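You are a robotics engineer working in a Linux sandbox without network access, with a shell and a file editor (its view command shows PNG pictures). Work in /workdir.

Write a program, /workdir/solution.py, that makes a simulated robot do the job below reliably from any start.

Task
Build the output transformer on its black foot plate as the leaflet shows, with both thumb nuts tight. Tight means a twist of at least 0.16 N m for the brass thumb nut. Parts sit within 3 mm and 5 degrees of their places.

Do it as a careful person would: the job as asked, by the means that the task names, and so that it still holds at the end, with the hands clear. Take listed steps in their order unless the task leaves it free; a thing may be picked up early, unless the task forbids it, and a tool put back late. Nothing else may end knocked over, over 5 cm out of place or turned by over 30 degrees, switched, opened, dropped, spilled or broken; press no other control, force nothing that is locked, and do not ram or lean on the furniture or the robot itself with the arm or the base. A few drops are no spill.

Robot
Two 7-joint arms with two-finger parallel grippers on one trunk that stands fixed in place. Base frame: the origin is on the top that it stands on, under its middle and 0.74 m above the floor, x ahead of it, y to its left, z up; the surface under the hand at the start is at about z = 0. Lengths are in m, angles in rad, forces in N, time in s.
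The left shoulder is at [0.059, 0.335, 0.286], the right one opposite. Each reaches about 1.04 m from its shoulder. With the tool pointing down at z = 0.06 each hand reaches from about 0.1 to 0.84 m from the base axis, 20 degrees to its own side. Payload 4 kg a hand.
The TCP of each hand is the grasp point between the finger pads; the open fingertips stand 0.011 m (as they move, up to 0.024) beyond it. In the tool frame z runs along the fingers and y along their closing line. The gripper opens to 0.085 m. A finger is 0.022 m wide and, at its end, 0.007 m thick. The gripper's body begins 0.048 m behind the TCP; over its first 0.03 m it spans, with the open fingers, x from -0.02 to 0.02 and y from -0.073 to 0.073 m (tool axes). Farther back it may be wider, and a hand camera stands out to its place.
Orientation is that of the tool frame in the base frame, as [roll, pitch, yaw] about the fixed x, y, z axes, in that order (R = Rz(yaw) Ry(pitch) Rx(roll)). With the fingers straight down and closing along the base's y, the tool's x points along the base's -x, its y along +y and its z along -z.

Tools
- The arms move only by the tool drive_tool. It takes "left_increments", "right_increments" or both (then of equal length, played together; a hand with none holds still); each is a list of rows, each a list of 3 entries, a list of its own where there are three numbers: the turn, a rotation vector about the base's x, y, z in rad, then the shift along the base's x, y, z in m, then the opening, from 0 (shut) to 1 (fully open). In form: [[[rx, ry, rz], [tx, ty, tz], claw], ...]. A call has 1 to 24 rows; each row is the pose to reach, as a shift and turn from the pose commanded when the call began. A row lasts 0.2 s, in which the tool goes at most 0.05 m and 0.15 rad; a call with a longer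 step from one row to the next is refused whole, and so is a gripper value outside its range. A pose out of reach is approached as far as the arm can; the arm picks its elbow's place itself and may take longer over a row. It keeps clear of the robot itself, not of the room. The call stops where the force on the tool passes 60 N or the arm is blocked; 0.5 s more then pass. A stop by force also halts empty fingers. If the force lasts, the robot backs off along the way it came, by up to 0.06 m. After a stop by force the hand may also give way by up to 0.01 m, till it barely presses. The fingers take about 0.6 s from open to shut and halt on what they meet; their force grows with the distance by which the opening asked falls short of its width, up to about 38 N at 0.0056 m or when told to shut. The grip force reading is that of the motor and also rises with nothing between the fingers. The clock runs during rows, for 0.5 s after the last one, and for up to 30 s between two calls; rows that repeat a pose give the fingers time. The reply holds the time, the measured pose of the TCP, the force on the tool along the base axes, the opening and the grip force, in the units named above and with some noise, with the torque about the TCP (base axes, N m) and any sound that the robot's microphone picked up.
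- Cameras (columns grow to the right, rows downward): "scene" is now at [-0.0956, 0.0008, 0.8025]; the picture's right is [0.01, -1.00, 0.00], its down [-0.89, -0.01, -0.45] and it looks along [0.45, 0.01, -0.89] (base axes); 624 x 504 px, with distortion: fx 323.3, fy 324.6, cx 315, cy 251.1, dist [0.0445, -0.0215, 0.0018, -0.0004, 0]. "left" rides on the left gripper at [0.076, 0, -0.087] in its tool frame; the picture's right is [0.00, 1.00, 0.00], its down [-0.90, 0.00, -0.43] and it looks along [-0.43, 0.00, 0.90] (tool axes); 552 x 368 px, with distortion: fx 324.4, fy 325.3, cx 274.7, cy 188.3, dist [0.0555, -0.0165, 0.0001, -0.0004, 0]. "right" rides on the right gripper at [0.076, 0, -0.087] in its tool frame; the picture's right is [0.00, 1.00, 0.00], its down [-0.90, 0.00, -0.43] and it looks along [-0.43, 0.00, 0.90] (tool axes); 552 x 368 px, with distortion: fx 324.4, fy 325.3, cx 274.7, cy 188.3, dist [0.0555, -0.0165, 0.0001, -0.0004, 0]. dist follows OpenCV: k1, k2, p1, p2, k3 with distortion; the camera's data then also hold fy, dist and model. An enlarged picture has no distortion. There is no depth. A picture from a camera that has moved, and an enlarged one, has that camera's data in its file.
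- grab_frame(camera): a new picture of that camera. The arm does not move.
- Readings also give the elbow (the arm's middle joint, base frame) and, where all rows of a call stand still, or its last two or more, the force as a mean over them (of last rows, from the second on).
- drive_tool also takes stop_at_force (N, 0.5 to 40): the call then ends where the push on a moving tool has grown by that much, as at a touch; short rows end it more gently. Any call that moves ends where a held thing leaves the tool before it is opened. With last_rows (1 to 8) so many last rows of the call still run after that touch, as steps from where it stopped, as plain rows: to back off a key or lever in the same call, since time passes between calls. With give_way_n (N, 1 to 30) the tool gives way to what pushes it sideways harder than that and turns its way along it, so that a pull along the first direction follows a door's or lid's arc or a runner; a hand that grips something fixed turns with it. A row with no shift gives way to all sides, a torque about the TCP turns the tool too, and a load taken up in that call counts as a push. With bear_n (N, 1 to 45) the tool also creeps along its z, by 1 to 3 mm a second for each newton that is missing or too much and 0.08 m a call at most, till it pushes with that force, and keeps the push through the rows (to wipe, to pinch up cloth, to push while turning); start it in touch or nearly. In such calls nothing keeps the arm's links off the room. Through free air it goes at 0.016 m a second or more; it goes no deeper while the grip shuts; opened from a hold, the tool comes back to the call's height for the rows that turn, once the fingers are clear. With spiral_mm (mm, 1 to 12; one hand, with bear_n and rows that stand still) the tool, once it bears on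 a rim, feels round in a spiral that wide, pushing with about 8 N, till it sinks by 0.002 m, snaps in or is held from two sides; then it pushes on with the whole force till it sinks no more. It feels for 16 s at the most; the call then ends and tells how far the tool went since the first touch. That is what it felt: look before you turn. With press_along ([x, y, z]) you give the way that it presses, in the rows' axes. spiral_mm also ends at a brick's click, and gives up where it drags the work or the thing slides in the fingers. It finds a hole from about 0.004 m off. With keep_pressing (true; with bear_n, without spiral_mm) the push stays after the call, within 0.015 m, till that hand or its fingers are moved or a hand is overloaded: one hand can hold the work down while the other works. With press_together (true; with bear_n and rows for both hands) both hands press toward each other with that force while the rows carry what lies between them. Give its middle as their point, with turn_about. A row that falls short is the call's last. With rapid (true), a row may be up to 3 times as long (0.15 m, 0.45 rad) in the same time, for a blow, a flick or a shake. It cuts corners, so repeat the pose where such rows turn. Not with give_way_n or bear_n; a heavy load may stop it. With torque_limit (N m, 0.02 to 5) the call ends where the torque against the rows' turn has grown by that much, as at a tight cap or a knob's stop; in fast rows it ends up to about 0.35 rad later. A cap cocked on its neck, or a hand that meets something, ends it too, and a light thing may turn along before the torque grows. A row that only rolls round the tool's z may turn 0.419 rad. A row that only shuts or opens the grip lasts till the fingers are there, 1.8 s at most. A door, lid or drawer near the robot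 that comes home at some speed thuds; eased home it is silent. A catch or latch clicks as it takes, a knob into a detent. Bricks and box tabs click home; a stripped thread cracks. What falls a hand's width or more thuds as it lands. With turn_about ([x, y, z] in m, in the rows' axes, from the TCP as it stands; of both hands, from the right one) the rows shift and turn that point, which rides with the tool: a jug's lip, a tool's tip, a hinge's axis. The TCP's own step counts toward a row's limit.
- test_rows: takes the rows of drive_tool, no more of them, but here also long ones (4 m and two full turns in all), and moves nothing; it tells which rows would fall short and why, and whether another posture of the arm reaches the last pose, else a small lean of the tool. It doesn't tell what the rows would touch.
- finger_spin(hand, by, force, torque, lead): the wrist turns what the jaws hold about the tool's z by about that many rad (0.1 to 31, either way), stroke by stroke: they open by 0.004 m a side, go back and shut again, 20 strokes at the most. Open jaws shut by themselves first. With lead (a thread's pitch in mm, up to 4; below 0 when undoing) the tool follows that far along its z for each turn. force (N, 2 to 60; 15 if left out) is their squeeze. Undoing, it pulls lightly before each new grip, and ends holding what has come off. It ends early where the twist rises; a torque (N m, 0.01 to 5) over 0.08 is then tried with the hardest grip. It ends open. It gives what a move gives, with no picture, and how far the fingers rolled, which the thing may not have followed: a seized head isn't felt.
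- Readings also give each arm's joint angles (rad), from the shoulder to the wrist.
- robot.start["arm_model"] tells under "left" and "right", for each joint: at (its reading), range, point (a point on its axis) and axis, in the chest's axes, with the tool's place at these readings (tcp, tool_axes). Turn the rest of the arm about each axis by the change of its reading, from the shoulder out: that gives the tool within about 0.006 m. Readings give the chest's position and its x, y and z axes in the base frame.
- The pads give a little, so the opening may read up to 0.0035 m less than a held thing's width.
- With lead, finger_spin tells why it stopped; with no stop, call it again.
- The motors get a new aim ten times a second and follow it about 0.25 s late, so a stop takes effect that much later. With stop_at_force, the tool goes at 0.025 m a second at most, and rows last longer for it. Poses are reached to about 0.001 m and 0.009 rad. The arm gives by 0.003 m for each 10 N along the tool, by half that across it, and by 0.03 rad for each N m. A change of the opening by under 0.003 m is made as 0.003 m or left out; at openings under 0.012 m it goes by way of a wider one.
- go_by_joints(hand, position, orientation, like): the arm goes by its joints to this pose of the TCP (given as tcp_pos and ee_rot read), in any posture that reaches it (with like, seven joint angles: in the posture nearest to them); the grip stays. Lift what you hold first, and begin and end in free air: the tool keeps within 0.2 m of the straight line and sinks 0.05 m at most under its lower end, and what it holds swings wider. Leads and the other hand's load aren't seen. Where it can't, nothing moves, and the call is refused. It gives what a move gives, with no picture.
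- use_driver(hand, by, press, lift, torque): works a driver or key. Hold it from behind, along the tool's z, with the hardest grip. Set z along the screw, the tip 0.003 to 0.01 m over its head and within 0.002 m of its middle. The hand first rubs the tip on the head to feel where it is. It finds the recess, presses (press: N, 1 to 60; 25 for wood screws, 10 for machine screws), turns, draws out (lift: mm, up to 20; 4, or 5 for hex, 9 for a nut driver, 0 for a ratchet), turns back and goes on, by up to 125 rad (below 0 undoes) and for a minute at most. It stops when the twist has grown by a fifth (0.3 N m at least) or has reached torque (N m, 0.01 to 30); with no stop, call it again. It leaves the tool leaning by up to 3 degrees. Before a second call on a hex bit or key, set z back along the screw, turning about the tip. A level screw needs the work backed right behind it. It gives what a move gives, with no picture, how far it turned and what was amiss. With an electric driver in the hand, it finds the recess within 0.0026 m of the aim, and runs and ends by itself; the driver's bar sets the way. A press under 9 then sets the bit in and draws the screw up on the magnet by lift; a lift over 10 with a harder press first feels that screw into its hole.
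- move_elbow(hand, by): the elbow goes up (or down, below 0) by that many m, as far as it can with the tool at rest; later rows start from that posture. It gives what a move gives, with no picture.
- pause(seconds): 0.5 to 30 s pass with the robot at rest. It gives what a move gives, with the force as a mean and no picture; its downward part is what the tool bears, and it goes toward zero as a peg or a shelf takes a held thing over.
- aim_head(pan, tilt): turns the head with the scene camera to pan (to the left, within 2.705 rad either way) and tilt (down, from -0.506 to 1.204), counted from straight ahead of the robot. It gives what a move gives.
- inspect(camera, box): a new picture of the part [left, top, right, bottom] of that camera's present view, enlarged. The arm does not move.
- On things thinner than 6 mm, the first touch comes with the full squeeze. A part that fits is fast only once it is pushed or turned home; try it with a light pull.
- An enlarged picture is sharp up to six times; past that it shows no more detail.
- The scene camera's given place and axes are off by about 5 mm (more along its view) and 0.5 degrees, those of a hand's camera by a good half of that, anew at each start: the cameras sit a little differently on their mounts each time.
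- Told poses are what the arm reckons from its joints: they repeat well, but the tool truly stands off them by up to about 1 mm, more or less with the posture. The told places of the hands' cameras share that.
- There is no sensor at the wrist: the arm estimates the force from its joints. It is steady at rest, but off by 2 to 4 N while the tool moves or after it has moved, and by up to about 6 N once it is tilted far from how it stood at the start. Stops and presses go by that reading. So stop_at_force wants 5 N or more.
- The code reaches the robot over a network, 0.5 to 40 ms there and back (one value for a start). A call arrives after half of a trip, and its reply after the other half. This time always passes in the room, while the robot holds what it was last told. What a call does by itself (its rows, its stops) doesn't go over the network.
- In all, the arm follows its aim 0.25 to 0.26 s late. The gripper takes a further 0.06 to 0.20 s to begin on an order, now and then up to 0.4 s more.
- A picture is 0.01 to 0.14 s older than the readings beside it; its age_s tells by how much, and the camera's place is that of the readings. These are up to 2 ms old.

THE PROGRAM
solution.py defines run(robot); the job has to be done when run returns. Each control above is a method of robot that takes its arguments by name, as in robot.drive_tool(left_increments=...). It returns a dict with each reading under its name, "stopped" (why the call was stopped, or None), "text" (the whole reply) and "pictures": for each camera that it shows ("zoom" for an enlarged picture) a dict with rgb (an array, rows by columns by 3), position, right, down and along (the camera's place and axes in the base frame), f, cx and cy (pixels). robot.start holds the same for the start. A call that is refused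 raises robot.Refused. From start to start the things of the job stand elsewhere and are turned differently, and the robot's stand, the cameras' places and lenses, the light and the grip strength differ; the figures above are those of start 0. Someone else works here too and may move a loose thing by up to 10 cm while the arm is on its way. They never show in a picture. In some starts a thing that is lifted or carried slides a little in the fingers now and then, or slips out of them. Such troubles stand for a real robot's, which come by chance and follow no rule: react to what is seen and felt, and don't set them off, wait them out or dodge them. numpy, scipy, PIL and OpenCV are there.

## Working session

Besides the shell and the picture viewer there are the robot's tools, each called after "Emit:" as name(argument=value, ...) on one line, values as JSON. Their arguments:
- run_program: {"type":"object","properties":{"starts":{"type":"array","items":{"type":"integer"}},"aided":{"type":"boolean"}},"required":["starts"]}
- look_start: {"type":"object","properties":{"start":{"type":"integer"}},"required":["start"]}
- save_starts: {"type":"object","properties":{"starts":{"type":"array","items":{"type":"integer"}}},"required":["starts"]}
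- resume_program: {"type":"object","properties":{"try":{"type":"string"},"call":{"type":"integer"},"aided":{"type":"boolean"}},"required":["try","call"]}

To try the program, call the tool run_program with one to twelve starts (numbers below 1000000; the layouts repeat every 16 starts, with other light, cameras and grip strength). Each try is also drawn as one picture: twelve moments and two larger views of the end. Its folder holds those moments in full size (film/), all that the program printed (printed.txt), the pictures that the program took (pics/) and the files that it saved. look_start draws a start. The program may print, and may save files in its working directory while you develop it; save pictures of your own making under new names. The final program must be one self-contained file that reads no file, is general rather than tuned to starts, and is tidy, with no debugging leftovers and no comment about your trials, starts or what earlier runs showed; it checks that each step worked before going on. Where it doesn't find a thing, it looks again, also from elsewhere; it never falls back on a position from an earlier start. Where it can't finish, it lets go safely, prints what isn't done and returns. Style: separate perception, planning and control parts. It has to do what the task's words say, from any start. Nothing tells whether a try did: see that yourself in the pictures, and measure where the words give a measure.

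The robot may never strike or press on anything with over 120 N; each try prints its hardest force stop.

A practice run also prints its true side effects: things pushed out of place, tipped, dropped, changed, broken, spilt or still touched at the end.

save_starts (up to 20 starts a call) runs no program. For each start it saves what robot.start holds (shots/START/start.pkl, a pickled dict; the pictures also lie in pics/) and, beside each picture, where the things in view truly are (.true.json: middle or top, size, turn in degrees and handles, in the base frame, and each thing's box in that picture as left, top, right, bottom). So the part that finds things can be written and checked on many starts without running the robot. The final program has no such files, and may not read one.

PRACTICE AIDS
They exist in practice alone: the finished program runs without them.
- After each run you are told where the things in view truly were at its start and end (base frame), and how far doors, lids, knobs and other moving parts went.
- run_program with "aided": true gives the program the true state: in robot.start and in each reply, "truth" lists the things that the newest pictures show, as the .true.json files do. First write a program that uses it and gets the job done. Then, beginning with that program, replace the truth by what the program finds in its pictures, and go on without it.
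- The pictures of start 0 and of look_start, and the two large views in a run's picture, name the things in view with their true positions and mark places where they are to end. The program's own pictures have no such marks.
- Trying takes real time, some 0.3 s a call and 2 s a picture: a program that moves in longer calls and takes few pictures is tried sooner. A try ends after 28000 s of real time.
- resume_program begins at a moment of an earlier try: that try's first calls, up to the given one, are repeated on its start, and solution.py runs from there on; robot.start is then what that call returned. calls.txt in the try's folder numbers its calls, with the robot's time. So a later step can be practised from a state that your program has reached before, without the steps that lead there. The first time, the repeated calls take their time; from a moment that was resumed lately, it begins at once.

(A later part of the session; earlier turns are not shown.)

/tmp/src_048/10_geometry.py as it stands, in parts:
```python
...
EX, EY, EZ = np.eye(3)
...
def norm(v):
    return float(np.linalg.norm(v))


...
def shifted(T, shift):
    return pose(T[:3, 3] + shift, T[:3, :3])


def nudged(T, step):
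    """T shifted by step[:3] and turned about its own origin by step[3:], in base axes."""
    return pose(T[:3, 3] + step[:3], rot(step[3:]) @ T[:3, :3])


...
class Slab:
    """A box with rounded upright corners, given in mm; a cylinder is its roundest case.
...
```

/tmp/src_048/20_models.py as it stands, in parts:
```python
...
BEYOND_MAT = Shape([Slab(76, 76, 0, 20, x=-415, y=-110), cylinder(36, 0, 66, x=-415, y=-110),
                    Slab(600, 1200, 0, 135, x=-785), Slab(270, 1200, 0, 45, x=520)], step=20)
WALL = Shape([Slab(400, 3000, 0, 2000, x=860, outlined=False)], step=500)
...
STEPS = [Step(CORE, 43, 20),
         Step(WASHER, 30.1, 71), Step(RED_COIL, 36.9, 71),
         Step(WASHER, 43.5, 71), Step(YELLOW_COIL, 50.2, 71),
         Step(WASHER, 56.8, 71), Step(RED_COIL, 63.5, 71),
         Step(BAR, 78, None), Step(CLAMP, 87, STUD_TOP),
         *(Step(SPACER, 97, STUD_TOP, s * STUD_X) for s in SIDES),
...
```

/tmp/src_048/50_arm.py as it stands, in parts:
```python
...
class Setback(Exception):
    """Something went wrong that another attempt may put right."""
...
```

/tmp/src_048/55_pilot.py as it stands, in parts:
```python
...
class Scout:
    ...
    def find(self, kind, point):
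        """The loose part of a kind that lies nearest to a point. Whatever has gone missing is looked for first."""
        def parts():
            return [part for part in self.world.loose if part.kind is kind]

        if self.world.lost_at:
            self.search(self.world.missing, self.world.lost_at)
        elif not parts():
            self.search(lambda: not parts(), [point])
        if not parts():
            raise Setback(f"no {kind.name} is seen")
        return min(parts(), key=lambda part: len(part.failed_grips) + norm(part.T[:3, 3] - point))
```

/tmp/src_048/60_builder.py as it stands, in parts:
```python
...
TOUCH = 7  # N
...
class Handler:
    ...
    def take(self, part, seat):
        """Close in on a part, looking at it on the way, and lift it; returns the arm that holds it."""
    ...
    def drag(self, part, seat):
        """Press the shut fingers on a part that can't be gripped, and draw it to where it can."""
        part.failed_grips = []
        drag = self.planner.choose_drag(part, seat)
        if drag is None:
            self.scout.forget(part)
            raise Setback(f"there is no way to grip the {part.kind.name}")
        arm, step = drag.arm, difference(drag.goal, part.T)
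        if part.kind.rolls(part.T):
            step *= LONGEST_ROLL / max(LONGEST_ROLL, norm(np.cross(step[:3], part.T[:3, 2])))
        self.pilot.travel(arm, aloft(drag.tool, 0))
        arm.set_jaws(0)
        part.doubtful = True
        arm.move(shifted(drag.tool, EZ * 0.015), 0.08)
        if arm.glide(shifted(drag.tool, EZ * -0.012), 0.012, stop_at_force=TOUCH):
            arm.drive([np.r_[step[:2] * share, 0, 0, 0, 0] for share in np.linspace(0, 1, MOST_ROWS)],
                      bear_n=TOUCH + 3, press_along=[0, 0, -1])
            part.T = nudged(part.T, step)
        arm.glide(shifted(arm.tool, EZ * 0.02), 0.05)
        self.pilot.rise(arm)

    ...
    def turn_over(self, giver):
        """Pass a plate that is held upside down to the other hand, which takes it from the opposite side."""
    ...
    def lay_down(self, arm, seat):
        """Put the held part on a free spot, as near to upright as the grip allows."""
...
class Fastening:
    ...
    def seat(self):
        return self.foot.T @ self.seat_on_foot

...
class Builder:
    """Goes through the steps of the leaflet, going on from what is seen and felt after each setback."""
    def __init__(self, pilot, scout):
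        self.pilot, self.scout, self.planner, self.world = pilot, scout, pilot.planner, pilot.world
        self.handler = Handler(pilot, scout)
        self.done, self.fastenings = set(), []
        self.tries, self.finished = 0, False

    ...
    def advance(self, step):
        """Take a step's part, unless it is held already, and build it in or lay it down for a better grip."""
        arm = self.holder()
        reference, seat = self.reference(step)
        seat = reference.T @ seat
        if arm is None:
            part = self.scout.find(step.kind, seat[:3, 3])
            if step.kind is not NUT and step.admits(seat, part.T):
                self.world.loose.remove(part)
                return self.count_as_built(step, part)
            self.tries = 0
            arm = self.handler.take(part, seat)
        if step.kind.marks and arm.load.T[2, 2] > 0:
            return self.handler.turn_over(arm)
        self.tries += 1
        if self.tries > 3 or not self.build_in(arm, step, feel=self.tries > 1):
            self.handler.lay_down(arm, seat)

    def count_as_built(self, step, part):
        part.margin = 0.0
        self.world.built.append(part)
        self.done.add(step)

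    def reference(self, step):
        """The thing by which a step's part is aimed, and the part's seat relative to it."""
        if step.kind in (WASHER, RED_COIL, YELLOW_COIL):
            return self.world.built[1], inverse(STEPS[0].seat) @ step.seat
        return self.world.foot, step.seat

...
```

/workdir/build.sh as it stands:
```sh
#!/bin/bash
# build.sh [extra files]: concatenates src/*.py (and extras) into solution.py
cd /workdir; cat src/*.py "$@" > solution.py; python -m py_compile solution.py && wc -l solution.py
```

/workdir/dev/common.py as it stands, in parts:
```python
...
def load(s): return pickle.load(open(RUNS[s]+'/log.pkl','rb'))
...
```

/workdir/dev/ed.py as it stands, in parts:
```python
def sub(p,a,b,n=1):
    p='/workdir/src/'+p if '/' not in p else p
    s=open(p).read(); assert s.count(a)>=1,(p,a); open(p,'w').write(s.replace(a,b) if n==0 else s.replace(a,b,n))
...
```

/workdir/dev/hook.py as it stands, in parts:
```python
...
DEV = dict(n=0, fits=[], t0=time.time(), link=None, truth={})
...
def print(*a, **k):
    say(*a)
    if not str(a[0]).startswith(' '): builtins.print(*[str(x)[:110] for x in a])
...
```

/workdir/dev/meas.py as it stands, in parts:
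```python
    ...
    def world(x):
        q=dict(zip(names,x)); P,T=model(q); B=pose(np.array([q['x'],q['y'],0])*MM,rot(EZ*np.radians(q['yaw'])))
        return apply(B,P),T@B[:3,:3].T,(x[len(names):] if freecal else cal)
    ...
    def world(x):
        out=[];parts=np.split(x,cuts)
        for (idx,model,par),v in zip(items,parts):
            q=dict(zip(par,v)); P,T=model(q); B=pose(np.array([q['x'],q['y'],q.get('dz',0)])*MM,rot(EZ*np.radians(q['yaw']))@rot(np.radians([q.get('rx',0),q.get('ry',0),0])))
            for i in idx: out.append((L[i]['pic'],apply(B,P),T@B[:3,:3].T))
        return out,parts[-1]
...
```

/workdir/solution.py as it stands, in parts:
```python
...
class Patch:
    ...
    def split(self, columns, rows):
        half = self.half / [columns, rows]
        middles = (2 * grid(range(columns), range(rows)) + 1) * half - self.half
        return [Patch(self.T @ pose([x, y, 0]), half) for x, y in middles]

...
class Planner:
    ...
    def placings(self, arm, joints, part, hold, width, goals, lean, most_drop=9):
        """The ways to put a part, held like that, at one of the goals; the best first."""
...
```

```bash
cd /workdir && python - <<'E'
exec(open('dev/ed.py').read())
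sub('src/20_models.py','Slab(270, 1200, 0, 45, x=520)]','Slab(270, 500, 0, 45, x=520, y=-195)]')
sub('src/55_pilot.py','''        """The loose part of a kind that lies nearest to a point. Whatever has gone missing is looked for first."""''',
 '''        """The loose part of a kind that lies nearest to a point, if any is seen. What has gone missing is looked for first."""''')
sub('src/55_pilot.py','''        if not parts():
            raise Setback(f"no {kind.name} is seen")
        return min(parts(), key=lambda part: len(part.failed_grips) + norm(part.T[:3, 3] - point))''',
'''        return min(parts(), key=lambda part: len(part.failed_grips) + norm(part.T[:3, 3] - point), default=None)''')
sub('src/60_builder.py','''            part = self.scout.find(step.kind, seat[:3, 3])
''','''            part = self.scout.find(step.kind, seat[:3, 3])
            if part is None:
                return self.uncover(step.kind)
''')
sub('src/60_builder.py','''        if step.kind.marks and arm.load.T[2, 2] > 0:
            return self.handler.turn_over(arm)
''','''        if arm.load.kind is not step.kind:
            return self.handler.lay_down(arm, self.seat_of(arm.load))
        if step.kind.marks and arm.load.T[2, 2] > 0:
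            return self.handler.turn_over(arm)
''')
sub('src/60_builder.py','''    def count_as_built(self, step, part):''','''    def uncover(self, kind):
        """A part that is seen nowhere may lie under a plate, so take one up that hasn't been lifted yet."""
        plates = [part for part in self.world.loose if part.kind.marks and part.kind not in self.lifted]
        if not plates:
            raise Setback(f"no {kind.name} is seen")
        self.lifted.add(plates[-1].kind)
        self.handler.take(plates[-1], self.seat_of(plates[-1]))

    def seat_of(self, part):
        return self.world.foot.T @ next(step.seat for step in STEPS if step.kind is part.kind)

    def count_as_built(self, step, part):''')
sub('src/60_builder.py','self.done, self.fastenings = set(), []','self.done, self.lifted, self.fastenings = set(), set(), []')
sub('src/60_builder.py','''                      bear_n=TOUCH + 3, press_along=[0, 0, -1])
            part.T = nudged(part.T, step)''','''                      bear_n=TOUCH + 3, press_along=[0, 0, -1], stop_at_force=3 * TOUCH)
            part.T = shifted(part.T, (arm.tool - drag.tool)[:3, 3] * [1, 1, 0] + EZ * step[2])''')
E
grep -n "scout.find(" src/*.py; sed -n 100,150p dev/hook.py; grep -n "def nudged" -A5 src/10_geometry.py; grep -n "^51[0-4]" runs/048_start67/calls.txt | cut -c1-300; ls runs/048_start67/*.pkl
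```

```text
src/60_builder.py:321:            part = self.scout.find(step.kind, seat[:3, 3])
        if isinstance(o, np.ndarray) and o.dtype == np.uint8 and o.ndim == 2 and o.shape[0] > 300: return ('png', cv2.imencode('.png', o.astype(np.uint8))[1].tobytes())
        if isinstance(o, type) and globals().get(o.__name__) is o and o.__module__ == Kind.__module__: return ('t', o.__name__)
class _U(pickle.Unpickler):
    def persistent_load(self, k):
        if k[0] == 'png': return cv2.imdecode(np.frombuffer(k[1], np.uint8), -1)
        return STEPS[k[1]] if k[0] == 'step' else DEV['robot'] if k[0] == 'robot' else globals()[k[1]].shape if k[0] == 's' else globals()[k[1]]
def save_state(b, tag):
    with open('state_%s_%d.pkl' % (tag, DEV['calls']), 'wb') as f: _P(f).dump(b)
def load_state(robot, path):
    DEV['robot'] = robot; b = _U(open(path, 'rb')).load(); b.world.__dict__.setdefault('lost_at', []); b.world.__dict__.setdefault('decoys', []); DEV['link'] = b.pilot.link; b.pilot.link.readings = robot.start; DEV['calls'] = int(path[:-4].split('_')[-1])
    return b

def _staged(name):
    f = getattr(Builder, name)
    def g(self, *a):
        tag = STEPS.index(a[0]) if a else 14
        say('STEP', tag, a[0].kind.name if a else name, DEV['calls']); save_state(self, tag)
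        return f(self, *a)
    setattr(Builder, name, g)
_staged('advance'); _staged('fasten')
_run = run
RESUME = None
def run(robot):
    try:
        if RESUME and robot.start['t'] > 0:
            DEV['robot'] = robot
            b = load_state(robot, min(RESUME, key=lambda p: abs(_U(open(p, 'rb')).load().pilot.link.readings['t'] - robot.start['t'])))
            try: b.build()
            except Setback as e: print('gave up', e)
            b.stand_down()
        else: _run(robot)
    except Exception:
        say(traceback.format_exc()); print(traceback.format_exc().splitlines()[-1])
    import resource; print('real %.0f s, %d MB' % (time.time() - DEV['t0'], resource.getrusage(0).ru_maxrss / 1024))
_build = Builder.build
def _build_logged(self):
    try: _build(self)
    except Setback: raise
    except Exception: say(traceback.format_exc()); raise
Builder.build = _build_logged
def _after(cls, name, tell):
    f = getattr(cls, name)
    def g(self, *a):
        r = f(self, *a); say('  ', name, *tell(self, r, *a)); return r
    setattr(cls, name, g)
_after(Fastening, 'measure', lambda s, r: ['gap %.2f' % (s.gap * 1e3)])
_after(Fastening, 'spin', lambda s, r, turns, *a: ['%.1f' % turns, a, r])
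_after(Fastening, 'tighten', lambda s, r: ['sank %.2f' % (r * 1e3), s.tight])
_after(Builder, 'aim', lambda s, r, arm, entry: [difference(entry, arm.tool @ arm.load.T) * 1e3])
62:def nudged(T, step):
63-    """T shifted by step[:3] and turned about its own origin by step[3:], in base axes."""
64-    return pose(T[:3, 3] + step[:3], rot(step[3:]) @ T[:3, :3])
65-
66-
67-def difference(A, B):
510:510 684.4 s drive_tool
511:511 686.5 s drive_tool
512:512 688.9 s drive_tool
513:513 693.1 s drive_tool
514:514 694.0 s drive_tool
runs/048_start67/state_0_62.pkl
runs/048_start67/state_10_633.pkl
runs/048_start67/state_11_669.pkl
runs/048_start67/state_12_713.pkl
runs/048_start67/state_13_770.pkl
runs/048_start67/state_14_827.pkl
runs/048_start67/state_1_116.pkl
runs/048_start67/state_1_97.pkl
runs/048_start67/state_2_162.pkl
runs/048_start67/state_3_198.pkl
runs/048_start67/state_4_234.pkl
runs/048_start67/state_4_253.pkl
runs/048_start67/state_5_300.pkl
runs/048_start67/state_6_336.pkl
runs/048_start67/state_6_357.pkl
runs/048_start67/state_7_394.pkl
runs/048_start67/state_7_412.pkl
runs/048_start67/state_8_457.pkl
runs/048_start67/state_8_477.pkl
runs/048_start67/state_8_500.pkl
runs/048_start67/state_8_529.pkl
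runs/048_start67/state_9_598.pkl
```

```bash
cd /workdir && python - <<'E'
exec(open('dev/ed.py').read())
sub('src/60_builder.py','part.T = shifted(part.T, (arm.tool - drag.tool)[:3, 3] * [1, 1, 0] + EZ * step[2])','part.T = nudged(part.T, np.r_[(arm.tool - drag.tool)[:2, 3], step[2:]])')
E
cat > dev/res.py <<'E'
RESUME=['/workdir/runs/048_start67/state_8_500.pkl','/workdir/runs/048_start70/state_7_469.pkl','/workdir/runs/048_start71/state_10_667.pkl']
_load_state=load_state
def load_state(robot,path):
    b=_load_state(robot,path); b.lifted=set(); DEV['until']=max(9,len(b.done)+1)
    return b
ROUNDS=6
_count=Builder.count_as_built
def _counted(self,step,part):
    _count(self,step,part)
    if len(self.done)>=DEV['until']: self.finished=True; print('step done',len(self.done))
Builder.count_as_built=_counted
E
./build.sh dev/hook.py dev/res.py && python -m py_compile solution.py
```

```text
2740 solution.py
```

Emit:
resume_program(try="048_start70", call=469)

```text
start 70: the program ran to its end; ended at 1189 s after 297 calls; force stops 0; side effects: none; picture: runs/049_start70/film.png
truly, at the start (base frame, m): three-legged core middle [0.186, -0.008, 0.033], turned -132.0 degrees; insulating washer middle [0.275, -0.167, 0.024], turned -90.0 degrees; red coil middle [0.251, 0.368, 0.015], turned 111.0 degrees; insulating washer middle [0.36, -0.167, 0.024], turned -90.0 degrees; yellow coil middle [0.402, 0.422, 0.011], turned -101.0 degrees; insulating washer middle [0.445, -0.167, 0.024], turned -90.0 degrees; red coil middle [0.475, 0.359, 0.015], turned -111.0 degrees; core bar middle [0.496, 0.255, 0.016], turned 75.0 degrees; steel clamp middle [0.435, 0.185, 0.022], turned -90.0 degrees; ceramic spacer middle [0.299, -0.253, 0.008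], turned -169.0 degrees; ceramic spacer middle [0.56, -0.176, 0.008], turned -82.0 degrees; brown terminal board middle [0.435, 0.005, 0.028], turned -90.0 degrees; brass thumb nut middle [0.493, -0.074, 0.016], turned 128.0 degrees; brass thumb nut middle [0.169, 0.169, 0.007], turned 175.0 degrees; transformer kit board middle [0.36, 0.095, 0.012], turned -90.0 degrees; black foot plate middle [0.3, 0.095, 0.063], turned -90.0 degrees
truly, at the end (base frame, m): three-legged core middle [0.299, 0.094, 0.043], turned -90.0 degrees; red coil middle [0.299, 0.094, 0.037], turned 90.0 degrees; yellow coil middle [0.299, 0.095, 0.05], turned -90.0 degrees; red coil middle [0.299, 0.094, 0.064], turned -90.0 degrees; core bar middle [0.299, 0.094, 0.078], turned 90.0 degrees; steel clamp middle [0.3, 0.094, 0.084], turned 90.0 degrees; ceramic spacer middle [0.299, -0.253, 0.008], turned -169.0 degrees; ceramic spacer middle [0.56, -0.176, 0.008], turned -82.0 degrees; brown terminal board middle [0.435, 0.005, 0.028], turned -90.0 degrees; brass thumb nut middle [0.493, -0.074, 0.016], turned 128.0 degrees; brass thumb nut middle [0.169, 0.169, 0.007], turned 175.0 degrees
step done 9
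real 585 s, 278 MB
```

```bash
cd /workdir && grep -n "STEP\|SETBACK\|plan \|pick_out.*\[(" runs/049_start70/log.txt | cut -c1-170 | head -40
```

```text
1: 655.2 STEP 7 core bar 469
17: 752.7    pick_out (1, 0.82) 4 6.6s [('core bar', [250.0, 393.0, 53.0], 84)] missing []
31: 826.0    pick_out (2, 0.72) 45 16.3s [('core bar', [459.0, -207.0, 16.0], 88)] missing []
41: 868.6    plan clamp 1 None 0.0s
42: 868.6    plan clamp 32 None 0.0s
43: 868.6    plan clamp 32 None 0.3s
47: 880.9    plan clamp 1 None 0.0s
48: 880.9    plan clamp 32 None 0.0s
49: 880.9    plan clamp 32 None 0.3s
50: 880.9    plan clamp 1 None 0.0s
51: 880.9    plan clamp 32 None 0.0s
52: 880.9    plan clamp 32 None 0.3s
53: 880.9    plan clamp 1 None 0.0s
54: 880.9    plan clamp 32 None 0.0s
55: 880.9    plan clamp 32 ('left', 'cost 1.14', 'tilt 0', 'yaw -89', 'open 39', array([ 0.  ,  0.  , 22.77])) 2.3s
61: 924.4    plan clamp 1 None 0.0s
62: 924.4    plan clamp 32 None 0.0s
63: 924.4    plan clamp 32 ('left', 'cost 1.14', 'tilt 0', 'yaw -89', 'open 39', array([ 0.  ,  0.  , 22.77])) 2.2s
65: 932.5    plan clamp 1 None 0.0s
66: 932.5    plan clamp 32 None 0.0s
67: 932.5    plan clamp 32 ('left', 'cost 1.09', 'tilt 0', 'yaw -89', 'open 39', array([ 0.  ,  0.  , 22.77])) 1.1s
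72: 945.1 STEP 7 core bar 608
73: 945.1    plan clamp 1 None 0.0s
74: 945.1    plan clamp 1 None 0.0s
75: 945.1    plan clamp 1 None 0.0s
76: 945.1    plan clamp 1 None 0.0s
77: 945.1    plan clamp 1 None 0.0s
78: 945.1    plan clamp 1 None 0.0s
79: 945.1    plan clamp 1 None 0.0s
80: 945.1    plan clamp 1 None 0.0s
83: 958.6 STEP 7 core bar 616
92:1016.8    pick_out (0, 0.88) 4 0.5s [('core bar', [537.0, 227.0, 1.0], 8)] missing []
94:1016.8    plan core bar 1 None 0.1s
95:1016.8    plan core bar 40 None 0.2s
96:1016.8    plan core bar 40 None 0.2s
100:1021.9    plan core bar 1 None 0.2s
101:1021.9    plan core bar 40 None 0.3s
102:1021.9    plan core bar 40 None 0.3s
103:1021.9    plan core bar 1 None 0.9s
104:1021.9    plan core bar 40 None 1.4s
```

Emit:
resume_program(try="048_start67", call=500)

```text
start 67: the program ran to its end; ended at 757 s after 68 calls; force stops 0; side effects: none; picture: runs/050_start67/film.png
truly, at the start (base frame, m): three-legged core middle [0.371, 0.543, 0.033], turned 121.0 degrees; insulating washer middle [0.275, -0.067, 0.024], turned -90.0 degrees; red coil middle [0.275, 0.461, 0.015], turned -90.0 degrees; insulating washer middle [0.36, -0.067, 0.024], turned -90.0 degrees; yellow coil middle [0.419, 0.412, 0.015], turned -90.0 degrees; insulating washer middle [0.445, -0.067, 0.024], turned -90.0 degrees; red coil middle [0.202, 0.448, 0.011], turned 81.0 degrees; core bar middle [0.317, 0.375, 0.016], turned 103.0 degrees; steel clamp middle [0.435, 0.285, 0.022], turned -90.0 degrees; ceramic spacer middle [0.17, 0.266, 0.008], turned -155.0 degrees; ceramic spacer middle [0.167, -0.029, 0.008], turned -175.0 degrees; brown terminal board middle [0.435, 0.105, 0.028], turned -90.0 degrees; brass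 thumb nut middle [0.327, -0.148, 0.007], turned 108.0 degrees; brass thumb nut middle [0.215, -0.143, 0.007], turned 79.0 degrees; steel thumb nut middle [0.245, 0.733, 0.119], turned -90.0 degrees; power supply leaflet middle [0.579, 0.795, 0.133], turned -90.0 degrees
truly, at the end (base frame, m): three-legged core middle [0.3, 0.195, 0.043], turned 90.0 degrees; red coil middle [0.301, 0.195, 0.037], turned -90.0 degrees; yellow coil middle [0.301, 0.195, 0.05], turned -90.0 degrees; red coil middle [0.3, 0.195, 0.064], turned -90.0 degrees; core bar middle [0.3, 0.195, 0.078], turned 90.0 degrees; steel clamp middle [0.3, 0.195, 0.084], turned -90.0 degrees; ceramic spacer middle [0.17, 0.266, 0.008], turned -155.0 degrees; ceramic spacer middle [0.167, -0.029, 0.008], turned -175.0 degrees; brown terminal board middle [0.435, 0.105, 0.028], turned -90.0 degrees; brass thumb nut middle [0.327, -0.148, 0.007], turned 108.0 degrees; brass thumb nut middle [0.215, -0.143, 0.007], turned 79.0 degrees
step done 9
real 261 s, 156 MB
```

Emit:
resume_program(try="048_start71", call=667)

```text
start 71: the program ran to its end; ended at 912 s after 48 calls; force stops 0; side effects: none; picture: runs/051_start71/film.png
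truly, at the start (base frame, m): three-legged core middle [0.132, 0.068, 0.012], turned 92.0 degrees; insulating washer middle [0.225, -0.117, 0.024], turned -90.0 degrees; red coil middle [0.155, 0.235, 0.011], turned 91.0 degrees; insulating washer middle [0.31, -0.117, 0.024], turned -90.0 degrees; yellow coil middle [0.26, 0.395, 0.015], turned 26.0 degrees; insulating washer middle [0.395, -0.117, 0.024], turned -90.0 degrees; red coil middle [0.321, 0.499, 0.006], turned -50.0 degrees; core bar middle [0.441, 0.407, 0.016], turned 136.0 degrees; steel clamp middle [0.385, 0.235, 0.022], turned -90.0 degrees; ceramic spacer middle [0.215, 0.242, 0.017], turned 164.0 degrees; ceramic spacer middle [0.423, -0.2, 0.008], turned -122.0 degrees; brown terminal board middle [0.385, 0.055, 0.028], turned -90.0 degrees; brass thumb nut middle [0.176, 0.156, 0.016], turned 18.0 degrees; brass thumb nut middle [0.436, -0.025, 0.016], turned 22.0 degrees; transformer kit board middle [0.31, 0.145, 0.012], turned -90.0 degrees; power supply leaflet middle [0.528, 0.745, 0.133], turned -90.0 degrees
truly, at the end (base frame, m): three-legged core middle [0.25, 0.145, 0.043], turned -90.0 degrees; red coil middle [0.251, 0.144, 0.037], turned 90.0 degrees; yellow coil middle [0.251, 0.144, 0.05], turned -90.0 degrees; red coil middle [0.251, 0.144, 0.064], turned -90.0 degrees; core bar middle [0.25, 0.145, 0.078], turned 90.0 degrees; steel clamp middle [0.25, 0.146, 0.084], turned -90.0 degrees; ceramic spacer middle [0.25, 0.203, 0.097], turned 143.0 degrees; ceramic spacer middle [0.25, 0.087, 0.097], turned -99.0 degrees; brown terminal board middle [0.385, 0.055, 0.028], turned -90.0 degrees; brass thumb nut middle [0.176, 0.156, 0.016], turned 18.0 degrees; brass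 thumb nut middle [0.436, -0.025, 0.016], turned 22.0 degrees
step done 11
real 296 s, 248 MB
```

```bash
cd /workdir && grep -n "bear_n\|SETBACK" runs/050_start67/log.txt runs/049_start70/log.txt | cut -c1-330; sed -n 1,30p runs/050_start67/log.txt | cut -c1-200;  cp -r src /tmp/src_051; ./build.sh; python -m py_compile solution.py; wc solution.py; grep -n "DEV\|say(\|open(\|pickle\|truth" solution.py; awk 'length>130' solution.py | wc -l; sed -n 1,60p solution.py
```

```text
runs/050_start67/log.txt:13: 691.3      [513] drive_tool r {'bear_n': 10, 'stop_at_force': 21} [353.9 107.5  46.8] F [0.2, 0.5, -1.1] w 0.0 q3 -0.02 stopped in row 16 (right hand): the force on the tool changed by as much as was asked; the commanded pose now lies on the row's line, as far along as the tool got
runs/049_start70/log.txt:57: 911.8      [587] drive_tool r {'bear_n': 10, 'stop_at_force': 21} [480.  184.7  37.8] F [2.8, 0.5, 10.0] w 0.0 q3 -0.04 
runs/049_start70/log.txt:129:1059.0      [660] drive_tool r {'bear_n': 10, 'stop_at_force': 21} [528.9 368.1  40. ] F [-2.9, -4.0, 10.9] w 0.0 q3 0.13 
 638.4 STEP 8 clamp 500
 648.1    follow #0 q0.86 m1.01 at [354.2  198.27  20.76] moved [    0.89     0.91     0.81 -3059.92  -255.82   569.87] 0.5s
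 650.0    follow #1 q0.76 m0.90 at [353.13 197.4   20.4 ] moved [-1.07 -0.87 -0.36 -9.01 -9.82  2.81] 1.5s
 650.0    follow #2 q0.80 m0.95 at [353.62 197.9   20.38] moved [ 0.49  0.49 -0.01 -1.95  0.8  -0.48] 0.3s
 650.0    plan clamp 1 None 2.5s
 650.0    plan clamp 32 None 3.9s
 650.0    plan clamp 32 None 3.8s
 650.0    plan clamp 1 None 2.5s
 650.0    plan clamp 32 None 3.7s
 650.0    plan clamp 32 None 3.7s
 650.0    plan clamp 1 ('right', 'cost 0.17', 'tilt 0', 'yaw -85', 'open 46', array([ 0.  ,  0.  , 16.77])) 0.2s
 686.5      [512] drive_tool r {'stop_at_force': 7} [353.7 198.7  48.1] F [1.6, 0.2, -2.1] w 0.0 q3 0.00 stopped in row 9 (right hand): the force on the tool changed by as much as was asked; the comma
 691.3      [513] drive_tool r {'bear_n': 10, 'stop_at_force': 21} [353.9 107.5  46.8] F [0.2, 0.5, -1.1] w 0.0 q3 -0.02 stopped in row 16 (right hand): the force on the tool changed by as much as was
 701.9    follow #3 q0.89 m1.05 at [356.97 104.62  20.59] moved [  3.23  -2.33   3.59   2.29 183.58 -17.34] 0.2s
 703.4    follow #4 q0.77 m0.90 at [356.02 104.25  20.36] moved [ -0.94  -0.37  -0.23 -10.67  -8.21   2.75] 1.4s
 703.4    follow #5 q0.83 m0.97 at [356.47 104.53  20.25] moved [ 0.44  0.28 -0.11 -1.41 -1.12 -0.28] 0.2s
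 703.4    plan clamp 1 ('right', 'cost 0.22', 'tilt 10', 'yaw 94', 'open 46', array([ 0.  , -0.  , 16.77])) 0.2s
 715.9    follow #6 q0.92 m1.08 at [357.43 103.8   20.79] moved [ 0.97 -0.73  0.54 16.91 55.91 -1.23] 0.2s
 715.9    plan clamp 1 ('right', 'cost 0.32', 'tilt 13', 'yaw 94', 'open 46', array([ 0.  ,  0.  , 18.27])) 0.1s
 717.6    follow #7 q0.94 m1.11 at [357.14 103.17  20.55] moved [ -0.29  -0.63  -0.24  -4.49 -35.28   1.69] 0.2s
 717.6    follow #8 q0.94 m1.10 at [357.2  103.46  20.35] moved [ 0.06  0.29 -0.2  -1.95 17.34  0.42] 0.2s
 720.9      [530] drive_tool r {'stop_at_force': 9} [361.6 104.5  38.1] F [2.3, -0.2, -2.5] w 0.0465 q3 -0.06 
 725.2    find_in_hand #9 q0.85 at [-0.7   0.13 19.1 ] moved [-0.29  0.13  0.82 -7.23 -8.18  3.29] 0.1s
 731.5    find_known #10 q0.85 at [300.89 195.42   0.36] moved [ 0.84 -0.06  0.78  3.21 -1.36  3.75] 0.7s
 731.5    find_in_hand #14 q0.85 at [-0.63 -0.07 18.95] moved [ 0.07 -0.21 -0.15  1.12 -0.28  1.01] 0.1s
 734.6    find_in_hand #15 q0.88 at [-0.32 -0.31 19.25] moved [ 0.31 -0.24  0.3  -4.85 -2.61  0.1 ] 0.2s
 735.5    find_in_hand #16 q0.88 at [-0.33 -0.01 18.68] moved [-0.01  0.3  -0.57 -1.    5.21  1.53] 0.2s
 736.5    find_in_hand #17 q0.88 at [-0.16 -0.05 18.91] moved [ 0.16  0.11 -0.06  1.    2.77 -0.8 ] 0.2s
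 737.5    aim [ 0.13 -0.   -0.03  2.12  6.05  7.33]
 739.3      [553] drive_tool r {'stop_at_force': 7} [301.7 196.1 139.6] F [0.3, 0.7, -2.3] w 0.034 q3 -0.02 
2581 solution.py
  2581  16197 132741 solution.py
1
import collections
import contextlib
import copy
import functools
import itertools
import math
import re

import cv2
import numpy as np
from scipy.optimize import least_squares
from scipy.spatial.transform import Rotation

MM = 0.001
EX, EY, EZ = np.eye(3)
SIDES = (-1, 1)


# ======================================================================================
# Geometry: poses are 4 x 4 matrices, lengths are in metres
# ======================================================================================

def unit(v):
    v = np.asarray(v, float)
    return v / np.maximum(np.linalg.norm(v, axis=-1, keepdims=True), 1e-12)


def norm(v):
    return float(np.linalg.norm(v))


def rot(vector):
    return Rotation.from_rotvec(vector).as_matrix()


def rotvec(matrix):
    return Rotation.from_matrix(matrix[:3, :3]).as_rotvec()


def pose(position=(0, 0, 0), rotation=np.eye(3)):
    T = np.eye(4)
    T[:3, :3], T[:3, 3] = rotation, position
    return T


def turn(vector):
    return pose(rotation=rot(vector))


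def inverse(T):
    return pose(-T[:3, :3].T @ T[:3, 3], T[:3, :3].T)


def apply(T, points):
    return np.asarray(points) @ T[:3, :3].T + T[:3, 3]


def shifted(T, shift):
    return pose(T[:3, 3] + shift, T[:3, :3])
```

```bash
cd /workdir && cat build.sh; ls src; awk 'length>130{print FILENAME": "FNR": "$0}' src/*.py; grep -n "^# [A-Z].*:" solution.py | head -30; grep -n -i "start [0-9]\|trial\|earlier run\|debug\|TODO" solution.py; python - <<'E'
import ast,re,collections
src=open('/workdir/solution.py').read()
t=ast.parse(src)
defs=[n.name for n in ast.walk(t) if isinstance(n,(ast.FunctionDef,ast.ClassDef))]
for n in t.body:
    if isinstance(n,ast.Assign):
        for x in ast.walk(n.targets[0]):
            if isinstance(x,ast.Name): defs.append(x.id)
words=collections.Counter(re.findall(r'\w+',src))
print('used once:',[d for d in defs if words[d]<2])
print('imports once:',[m for m in 'collections contextlib copy functools itertools math re cv2 least_squares Rotation'.split() if words[m]<2])
E
```

```text
#!/bin/bash
# build.sh [extra files]: concatenates src/*.py (and extras) into solution.py
cd /workdir; cat src/*.py "$@" > solution.py; python -m py_compile solution.py && wc -l solution.py
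10_geometry.py
20_models.py
30_vision.py
35_world.py
37_survey.py
40_kinematics.py
45_planner.py
50_arm.py
55_pilot.py
60_builder.py
src/60_builder.py: 364:         placing = next(self.planner.placings(arm, joints, part, part.T, arm.load_width, [reference.T @ seat], part.kind.lean), None)
20:# Geometry: poses are 4 x 4 matrices, lengths are in metres
384:# The wooden stands on the kit board: what each is for, its shape and its place.
452:# Perception: fitting a model's edges to pictures
780:# Perception: where the parts are
1033:# Perception: searching the bench
1661:# Control: the robot's arms and cameras
1806:# Control: getting about and looking around
2077:# Control: handling one part
2253:# Control: building the transformer
used once: []
imports once: []
```

```bash
cd /workdir && python - <<'E'
exec(open('dev/ed.py').read())
sub('src/60_builder.py','''        placing = next(self.planner.placings(arm, joints, part, part.T, arm.load_width, [reference.T @ seat], part.kind.lean), None)
''','''        placings = self.planner.placings(arm, joints, part, part.T, arm.load_width, [reference.T @ seat], part.kind.lean)
        placing = next(placings, None)
''')
s=open('src/10_geometry.py').read()
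open('src/10_geometry.py','w').write('''"""Builds the output transformer on its foot plate as the leaflet shows, and tightens both thumb nuts.

Perception finds the bench and the parts by fitting their models to pictures, planning chooses grips and routes that
are clear of all that was seen, and control carries the steps out, checking each one by sight or touch.
"""

'''+s)
E
./build.sh; grep -n -A1 "^# =====" solution.py | grep -v "=====\|^--\|^[0-9]*-$"; cp solution.py /tmp/solution_final_candidate.py; rm -rf /tmp/src_052; cp -r src /tmp/src_052; md5sum solution.py
```

```text
2588 solution.py
26-# Geometry: poses are 4 x 4 matrices, lengths are in metres
269-# Models of the kit, the bench and the hand (slabs and depths in mm)
458-# Perception: fitting a model's edges to pictures
786-# Perception: where the parts are
1039-# Perception: searching the bench
1182-# Planning
1667-# Control: the robot's arms and cameras
1812-# Control: getting about and looking around
2083-# Control: handling one part
2259-# Control: building the transformer
4e144dfae6253f2c2f1dc26943bc3857  solution.py
```

Emit:
run_program(starts=[73,74,75,76,77,78,79,80])

```text
start 73: the program ran to its end; ended at 1542 s after 790 calls; force stops 0; side effects: none; picture: runs/052_start73/film.png
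truly, at the start (base frame, m): three-legged core middle [0.295, 0.323, 0.037], turned 72.0 degrees; insulating washer middle [0.275, -0.117, 0.024], turned -90.0 degrees; red coil middle [0.341, 0.499, 0.006], turned 142.0 degrees; insulating washer middle [0.36, -0.117, 0.024], turned -90.0 degrees; yellow coil middle [0.376, 0.269, 0.015], turned 177.0 degrees; insulating washer middle [0.445, -0.117, 0.024], turned -90.0 degrees; red coil middle [0.472, 0.434, 0.015], turned 95.0 degrees; core bar middle [0.227, 0.42, 0.016], turned -154.0 degrees; steel clamp middle [0.435, 0.235, 0.022], turned -90.0 degrees; ceramic spacer middle [0.154, 0.253, 0.008], turned -116.0 degrees; ceramic spacer middle [0.47, -0.051, 0.017], turned -85.0 degrees; brown terminal board middle [0.435, 0.055, 0.028], turned -90.0 degrees; brass thumb nut middle [0.073, 0.088, 0.007], turned 17.0 degrees; brass thumb nut middle [0.176, 0.036, 0.007], turned -41.0 degrees; transformer leaflet middle [0.623, 0.143, 0.133], turned -90.0 degrees; transformer kit board middle [0.36, 0.145, 0.012], turned -90.0 degrees
truly, at the end (base frame, m): three-legged core middle [0.3, 0.146, 0.043], turned 89.0 degrees; red coil middle [0.301, 0.145, 0.064], turned 90.0 degrees; yellow coil middle [0.3, 0.146, 0.05], turned 90.0 degrees; red coil middle [0.301, 0.145, 0.037], turned 89.0 degrees; steel clamp middle [0.3, 0.145, 0.084], turned -91.0 degrees; brown terminal board middle [0.3, 0.145, 0.109], turned -91.0 degrees; brass thumb nut middle [0.299, 0.087, 0.115], turned 63.0 degrees; brass thumb nut middle [0.301, 0.203, 0.116], turned 33.0 degrees
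The transformer is built and both thumb nuts are tight.

start 74: the program ran to its end; ended at 2030 s after 999 calls; force stops 0; side effects: none; picture: runs/052_start74/film.png
truly, at the start (base frame, m): three-legged core middle [0.253, 0.334, 0.037], turned -36.0 degrees; insulating washer middle [0.225, -0.067, 0.024], turned -90.0 degrees; red coil middle [-0.005, 0.42, 0.006], turned 19.0 degrees; insulating washer middle [0.31, -0.067, 0.024], turned -90.0 degrees; yellow coil middle [0.16, 0.29, 0.013], turned -32.0 degrees; insulating washer middle [0.395, -0.067, 0.024], turned -90.0 degrees; red coil middle [0.395, 0.461, 0.015], turned -90.0 degrees; core bar middle [0.367, 0.554, 0.007], turned -151.0 degrees; steel clamp middle [0.385, 0.285, 0.022], turned -90.0 degrees; ceramic spacer middle [0.445, -0.058, 0.017], turned 0.0 degrees; ceramic spacer middle [0.178, 0.076, 0.017], turned -117.0 degrees; brown terminal board middle [0.385, 0.105, 0.028], turned -90.0 degrees; brass thumb nut middle [0.32, 0.042, 0.016], turned -70.0 degrees; brass thumb nut middle [0.1, -0.032, 0.007], turned 122.0 degrees; transformer leaflet middle [0.583, 0.171, 0.133], turned -94.0 degrees; transformer kit board middle [0.31, 0.195, 0.012], turned -90.0 degrees
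truly, at the end (base frame, m): three-legged core middle [0.25, 0.196, 0.043], turned -91.0 degrees; red coil middle [0.25, 0.196, 0.064], turned 89.0 degrees; yellow coil middle [0.249, 0.196, 0.05], turned 90.0 degrees; red coil middle [0.25, 0.196, 0.037], turned -90.0 degrees; core bar middle [0.25, 0.195, 0.078], turned 89.0 degrees; steel clamp middle [0.249, 0.195, 0.084], turned -91.0 degrees; ceramic spacer middle [0.249, 0.138, 0.097], turned -2.0 degrees; brown terminal board middle [0.249, 0.195, 0.109], turned -91.0 degrees; brass thumb nut middle [0.251, 0.253, 0.115], turned 157.0 degrees; brass thumb nut middle [0.249, 0.137, 0.116], turned 177.0 degrees
Setback: there is no way to grip the yellow coil
Setback: there is no way to grip the yellow coil
Setback: there is no way to grip the yellow coil
Setback: there is no way to grip the yellow coil
Setback: there is no way to grip the yellow coil
The transformer is built and both thumb nuts are tight.

start 75: the program ran to its end; ended at 1577 s after 793 calls; force stops 0; side effects: none; picture: runs/052_start75/film.png
truly, at the start (base frame, m): three-legged core middle [0.561, 0.3, 0.028], turned -111.0 degrees; insulating washer middle [0.275, -0.267, 0.024], turned -90.0 degrees; red coil middle [0.14, 0.07, 0.006], turned 115.0 degrees; insulating washer middle [0.36, -0.267, 0.024], turned -90.0 degrees; yellow coil middle [0.245, 0.155, 0.015], turned -6.0 degrees; insulating washer middle [0.445, -0.267, 0.024], turned -90.0 degrees; red coil middle [0.468, 0.239, 0.015], turned -95.0 degrees; core bar middle [0.425, 0.324, 0.007], turned 1.0 degrees; steel clamp middle [0.435, 0.085, 0.022], turned -90.0 degrees; brown terminal board middle [0.435, -0.095, 0.028],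 turned -90.0 degrees; brass thumb nut middle [0.354, -0.113, 0.016], turned 146.0 degrees; brass thumb nut middle [0.509, -0.218, 0.009], turned 70.0 degrees; transformer leaflet middle [0.635, -0.005, 0.133], turned -90.0 degrees; yellow duster middle [0.295, -0.456, 0.018], its own corners [[0.342, -0.43, 0.001], [0.383, -0.507, 0.012], [0.207, -0.463, 0.001], [0.188, -0.383, 0.002]], 24% lying open; transformer kit board middle [0.36, -0.005, 0.012], turned -90.0 degrees; black foot plate middle [0.3, -0.005, 0.063], turned -90.0 degrees
truly, at the end (base frame, m): three-legged core middle [0.301, -0.005, 0.043], turned -90.0 degrees; red coil middle [0.3, -0.005, 0.037], turned 90.0 degrees; red coil middle [0.3, -0.006, 0.064], turned -90.0 degrees; core bar middle [0.3, -0.006, 0.078], turned -90.0 degrees; steel clamp middle [0.3, -0.006, 0.084], turned -90.0 degrees; brown terminal board middle [0.3, -0.005, 0.109], turned -90.0 degrees; brass thumb nut middle [0.301, 0.053, 0.115], turned 131.0 degrees; brass thumb nut middle [0.3, -0.063, 0.116], turned -8.0 degrees
The transformer is built and both thumb nuts are tight.

start 76: the program ran to its end; ended at 1889 s after 940 calls; force stops 0; side effects: none; picture: runs/052_start76/film.png
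truly, at the start (base frame, m): three-legged core middle [0.208, 0.37, 0.037], turned 89.0 degrees; insulating washer middle [0.225, -0.067, 0.024], turned -90.0 degrees; red coil middle [0.467, 0.505, 0.011], turned -20.0 degrees; insulating washer middle [0.31, -0.067, 0.024], turned -90.0 degrees; yellow coil middle [0.348, 0.527, 0.011], turned 34.0 degrees; insulating washer middle [0.395, -0.067, 0.024], turned -90.0 degrees; red coil middle [0.421, 0.403, 0.015], turned -96.0 degrees; core bar middle [0.3, 0.355, 0.016], turned -90.0 degrees; steel clamp middle [0.385, 0.285, 0.022], turned -90.0 degrees; ceramic spacer middle [0.337, 0.006, 0.017], turned 162.0 degrees; ceramic spacer middle [0.392, -0.007, 0.017], turned -155.0 degrees; brown terminal board middle [0.385, 0.105, 0.028], turned -90.0 degrees; brass thumb nut middle [0.465, 0.074, 0.007], turned -5.0 degrees; brass thumb nut middle [0.179, 0.294, 0.016], turned -9.0 degrees; power supply leaflet middle [0.529, 0.795, 0.133], turned -90.0 degrees; steel thumb nut middle [0.195, 0.733, 0.119], turned -90.0 degrees
truly, at the end (base frame, m): three-legged core middle [0.251, 0.195, 0.043], turned 89.0 degrees; red coil middle [0.251, 0.196, 0.064], turned 89.0 degrees; yellow coil middle [0.25, 0.196, 0.05], turned -91.0 degrees; red coil middle [0.251, 0.196, 0.037], turned -91.0 degrees; steel clamp middle [0.251, 0.196, 0.084], turned -91.0 degrees; ceramic spacer middle [0.249, 0.138, 0.097], turned -156.0 degrees; brown terminal board middle [0.25, 0.196, 0.109], turned -90.0 degrees; brass thumb nut middle [0.249, 0.138, 0.116], turned 135.0 degrees; brass thumb nut middle [0.251, 0.254, 0.115], turned -28.0 degrees
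Setback: the red coil isn't where it was seen
The transformer is built and both thumb nuts are tight.

start 77: the program ran to its end; ended at 1417 s after 765 calls; force stops 0; side effects: none; picture: runs/052_start77/film.png
truly, at the start (base frame, m): three-legged core middle [0.324, 0.177, 0.037], turned 100.0 degrees; insulating washer middle [0.275, -0.267, 0.024], turned -90.0 degrees; red coil middle [0.355, 0.318, 0.012], turned -165.0 degrees; insulating washer middle [0.36, -0.267, 0.024], turned -90.0 degrees; yellow coil middle [0.155, 0.241, 0.006], turned 124.0 degrees; insulating washer middle [0.445, -0.267, 0.024], turned -90.0 degrees; red coil middle [0.527, 0.318, 0.006], turned 12.0 degrees; core bar middle [0.208, -0.061, 0.013], turned 118.0 degrees; steel clamp middle [0.435, 0.085, 0.022], turned -90.0 degrees; ceramic spacer middle [0.331, -0.355, 0.008], turned -91.0 degrees; ceramic spacer middle [0.176, 0.122, 0.008], turned -14.0 degrees; brown terminal board middle [0.435, -0.095, 0.028], turned -90.0 degrees; brass thumb nut middle [0.18, -0.225, 0.007], turned 84.0 degrees; brass thumb nut middle [0.23, -0.178, 0.016], turned -156.0 degrees; black foot plate middle [0.3, -0.005, 0.063], turned -90.0 degrees; transformer kit board middle [0.36, -0.005, 0.012], turned -90.0 degrees
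truly, at the end (base frame, m): three-legged core middle [0.3, -0.004, 0.043], turned 90.0 degrees; red coil middle [0.299, -0.004, 0.037], turned 90.0 degrees; yellow coil middle [0.3, -0.004, 0.05], turned 89.0 degrees; insulating washer middle [0.299, -0.004, 0.057], turned -90.0 degrees; red coil middle [0.3, -0.004, 0.064], turned 90.0 degrees; steel clamp middle [0.3, -0.005, 0.084], turned -90.0 degrees; ceramic spacer middle [0.3, -0.062, 0.097], turned -16.0 degrees; brown terminal board middle [0.299, -0.005, 0.109], turned -91.0 degrees; brass thumb nut middle [0.299, -0.063, 0.116], turned 111.0 degrees; brass thumb nut middle [0.301, 0.053, 0.116], turned 119.0 degrees
The transformer is built and both thumb nuts are tight.

start 78: the program ran to its end; ended at 1557 s after 804 calls; force stops 0; side effects: none; picture: runs/052_start78/film.png
truly, at the start (base frame, m): three-legged core middle [0.577, 0.284, 0.028], turned -86.0 degrees; insulating washer middle [0.275, -0.267, 0.024], turned -90.0 degrees; red coil middle [0.412, 0.351, 0.006], turned -22.0 degrees; insulating washer middle [0.36, -0.267, 0.024], turned -90.0 degrees; yellow coil middle [0.082, 0.177, 0.006], turned 138.0 degrees; insulating washer middle [0.445, -0.267, 0.024], turned -90.0 degrees; red coil middle [0.42, 0.235, 0.015], turned -22.0 degrees; core bar middle [0.195, 0.112, 0.012], turned -54.0 degrees; steel clamp middle [0.435, 0.085, 0.022], turned -90.0 degrees; ceramic spacer middle [0.223, -0.142, 0.017], turned 144.0 degrees; ceramic spacer middle [0.512, -0.144, 0.008], turned -101.0 degrees; brown terminal board middle [0.435, -0.095, 0.028], turned -90.0 degrees; brass thumb nut middle [0.232, -0.051, 0.016], turned 103.0 degrees;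 brass thumb nut middle [0.508, -0.199, 0.011], turned -19.0 degrees; transformer leaflet middle [0.635, -0.005, 0.133], turned -90.0 degrees; transformer kit board middle [0.36, -0.005, 0.012], turned -90.0 degrees
truly, at the end (base frame, m): three-legged core middle [0.301, -0.005, 0.043], turned -91.0 degrees; red coil middle [0.301, -0.005, 0.064], turned -90.0 degrees; yellow coil middle [0.301, -0.005, 0.05], turned 89.0 degrees; red coil middle [0.301, -0.005, 0.037], turned -91.0 degrees; steel clamp middle [0.301, -0.005, 0.084], turned -90.0 degrees; ceramic spacer middle [0.3, -0.063, 0.097], turned -150.0 degrees; brown terminal board middle [0.301, -0.005, 0.109], turned -91.0 degrees; brass thumb nut middle [0.301, 0.053, 0.116], turned -121.0 degrees; brass thumb nut middle [0.3, -0.063, 0.115], turned -136.0 degrees
Setback: the left arm stopped short: stopped in row 5 (left hand): the held thing left the tool; the commanded pose is now the measured one
The transformer is built and both thumb nuts are tight.

start 79: the program ran to its end; ended at 1493 s after 774 calls; force stops 0; side effects: none; picture: runs/052_start79/film.png
truly, at the start (base frame, m): three-legged core middle [0.247, 0.311, 0.037], turned 58.0 degrees; insulating washer middle [0.275, -0.117, 0.024], turned -90.0 degrees; red coil middle [0.547, 0.48, 0.006], turned 146.0 degrees; insulating washer middle [0.36, -0.117, 0.024], turned -90.0 degrees; yellow coil middle [0.268, 0.423, 0.015], turned 165.0 degrees; insulating washer middle [0.445, -0.117, 0.024], turned -90.0 degrees; red coil middle [0.328, 0.333, 0.015], turned -174.0 degrees; core bar middle [0.372, 0.5, 0.007], turned -56.0 degrees; steel clamp middle [0.435, 0.235, 0.022], turned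 -90.0 degrees; ceramic spacer middle [0.34, -0.061, 0.017], turned 124.0 degrees; ceramic spacer middle [0.252, 0.248, 0.017], turned 71.0 degrees; brown terminal board middle [0.435, 0.055, 0.028], turned -90.0 degrees; brass thumb nut middle [0.323, -0.202, 0.007], turned -9.0 degrees; brass thumb nut middle [0.361, 0.218, 0.016], turned 96.0 degrees; transformer leaflet middle [0.626, 0.162, 0.133], turned -91.0 degrees; transformer kit board middle [0.36, 0.145, 0.012], turned -90.0 degrees
truly, at the end (base frame, m): three-legged core middle [0.3, 0.145, 0.043], turned 89.0 degrees; red coil middle [0.3, 0.146, 0.064], turned 89.0 degrees; yellow coil middle [0.301, 0.145, 0.05], turned 90.0 degrees; red coil middle [0.301, 0.146, 0.037], turned 89.0 degrees; core bar middle [0.3, 0.145, 0.078], turned -91.0 degrees; steel clamp middle [0.3, 0.145, 0.084], turned -91.0 degrees; brown terminal board middle [0.3, 0.145, 0.109], turned -90.0 degrees; brass thumb nut middle [0.299, 0.087, 0.116], turned 36.0 degrees; brass thumb nut middle [0.301, 0.203, 0.115], turned 11.0 degrees
The transformer is built and both thumb nuts are tight.

start 80: the program ran to its end; ended at 1725 s after 880 calls; force stops 0; side effects: none; picture: runs/052_start80/film.png
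truly, at the start (base frame, m): three-legged core middle [0.301, 0.184, 0.037], turned 155.0 degrees; insulating washer middle [0.225, -0.317, 0.024], turned -90.0 degrees; red coil middle [0.531, 0.235, 0.006], turned -120.0 degrees; insulating washer middle [0.31, -0.317, 0.024], turned -90.0 degrees; yellow coil middle [0.054, 0.202, 0.006], turned 60.0 degrees; insulating washer middle [0.395, -0.317, 0.024], turned -90.0 degrees; red coil middle [0.317, 0.263, 0.013], turned 103.0 degrees; core bar middle [0.162, -0.055, 0.014], turned 52.0 degrees; steel clamp middle [0.385, 0.035, 0.022], turned -90.0 degrees; ceramic spacer middle [0.336, 0.036, 0.017], turned -176.0 degrees; ceramic spacer middle [0.263, 0.045, 0.017], turned 64.0 degrees; brown terminal board middle [0.385, -0.145, 0.028], turned -90.0 degrees; brass thumb nut middle [0.154, -0.154, 0.007], turned 141.0 degrees; brass thumb nut middle [0.337, -0.173, 0.016], turned -123.0 degrees; transformer leaflet middle [0.581, -0.075, 0.133], turned -92.0 degrees; transformer kit board middle [0.31, -0.055, 0.012], turned -90.0 degrees
truly, at the end (base frame, m): three-legged core middle [0.25, -0.054, 0.043], turned 89.0 degrees; red coil middle [0.25, -0.054, 0.064], turned -91.0 degrees; yellow coil middle [0.249, -0.054, 0.05], turned 89.0 degrees; red coil middle [0.249, -0.054, 0.037], turned 89.0 degrees; steel clamp middle [0.25, -0.054, 0.084], turned -91.0 degrees; ceramic spacer middle [0.25, -0.113, 0.097], turned 172.0 degrees; brown terminal board middle [0.25, -0.055, 0.109], turned -91.0 degrees; brass thumb nut middle [0.251, 0.004, 0.115], turned -159.0 degrees; brass thumb nut middle [0.249, -0.112, 0.116], turned -43.0 degrees
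Setback: the jaws didn't close on the yellow coil
Setback: the yellow coil isn't where it was seen
Setback: the left arm stopped short: stopped in row 5 (left hand): the held thing left the tool; the commanded pose is now the measured one
The transformer is built and both thumb nuts are tight.
```

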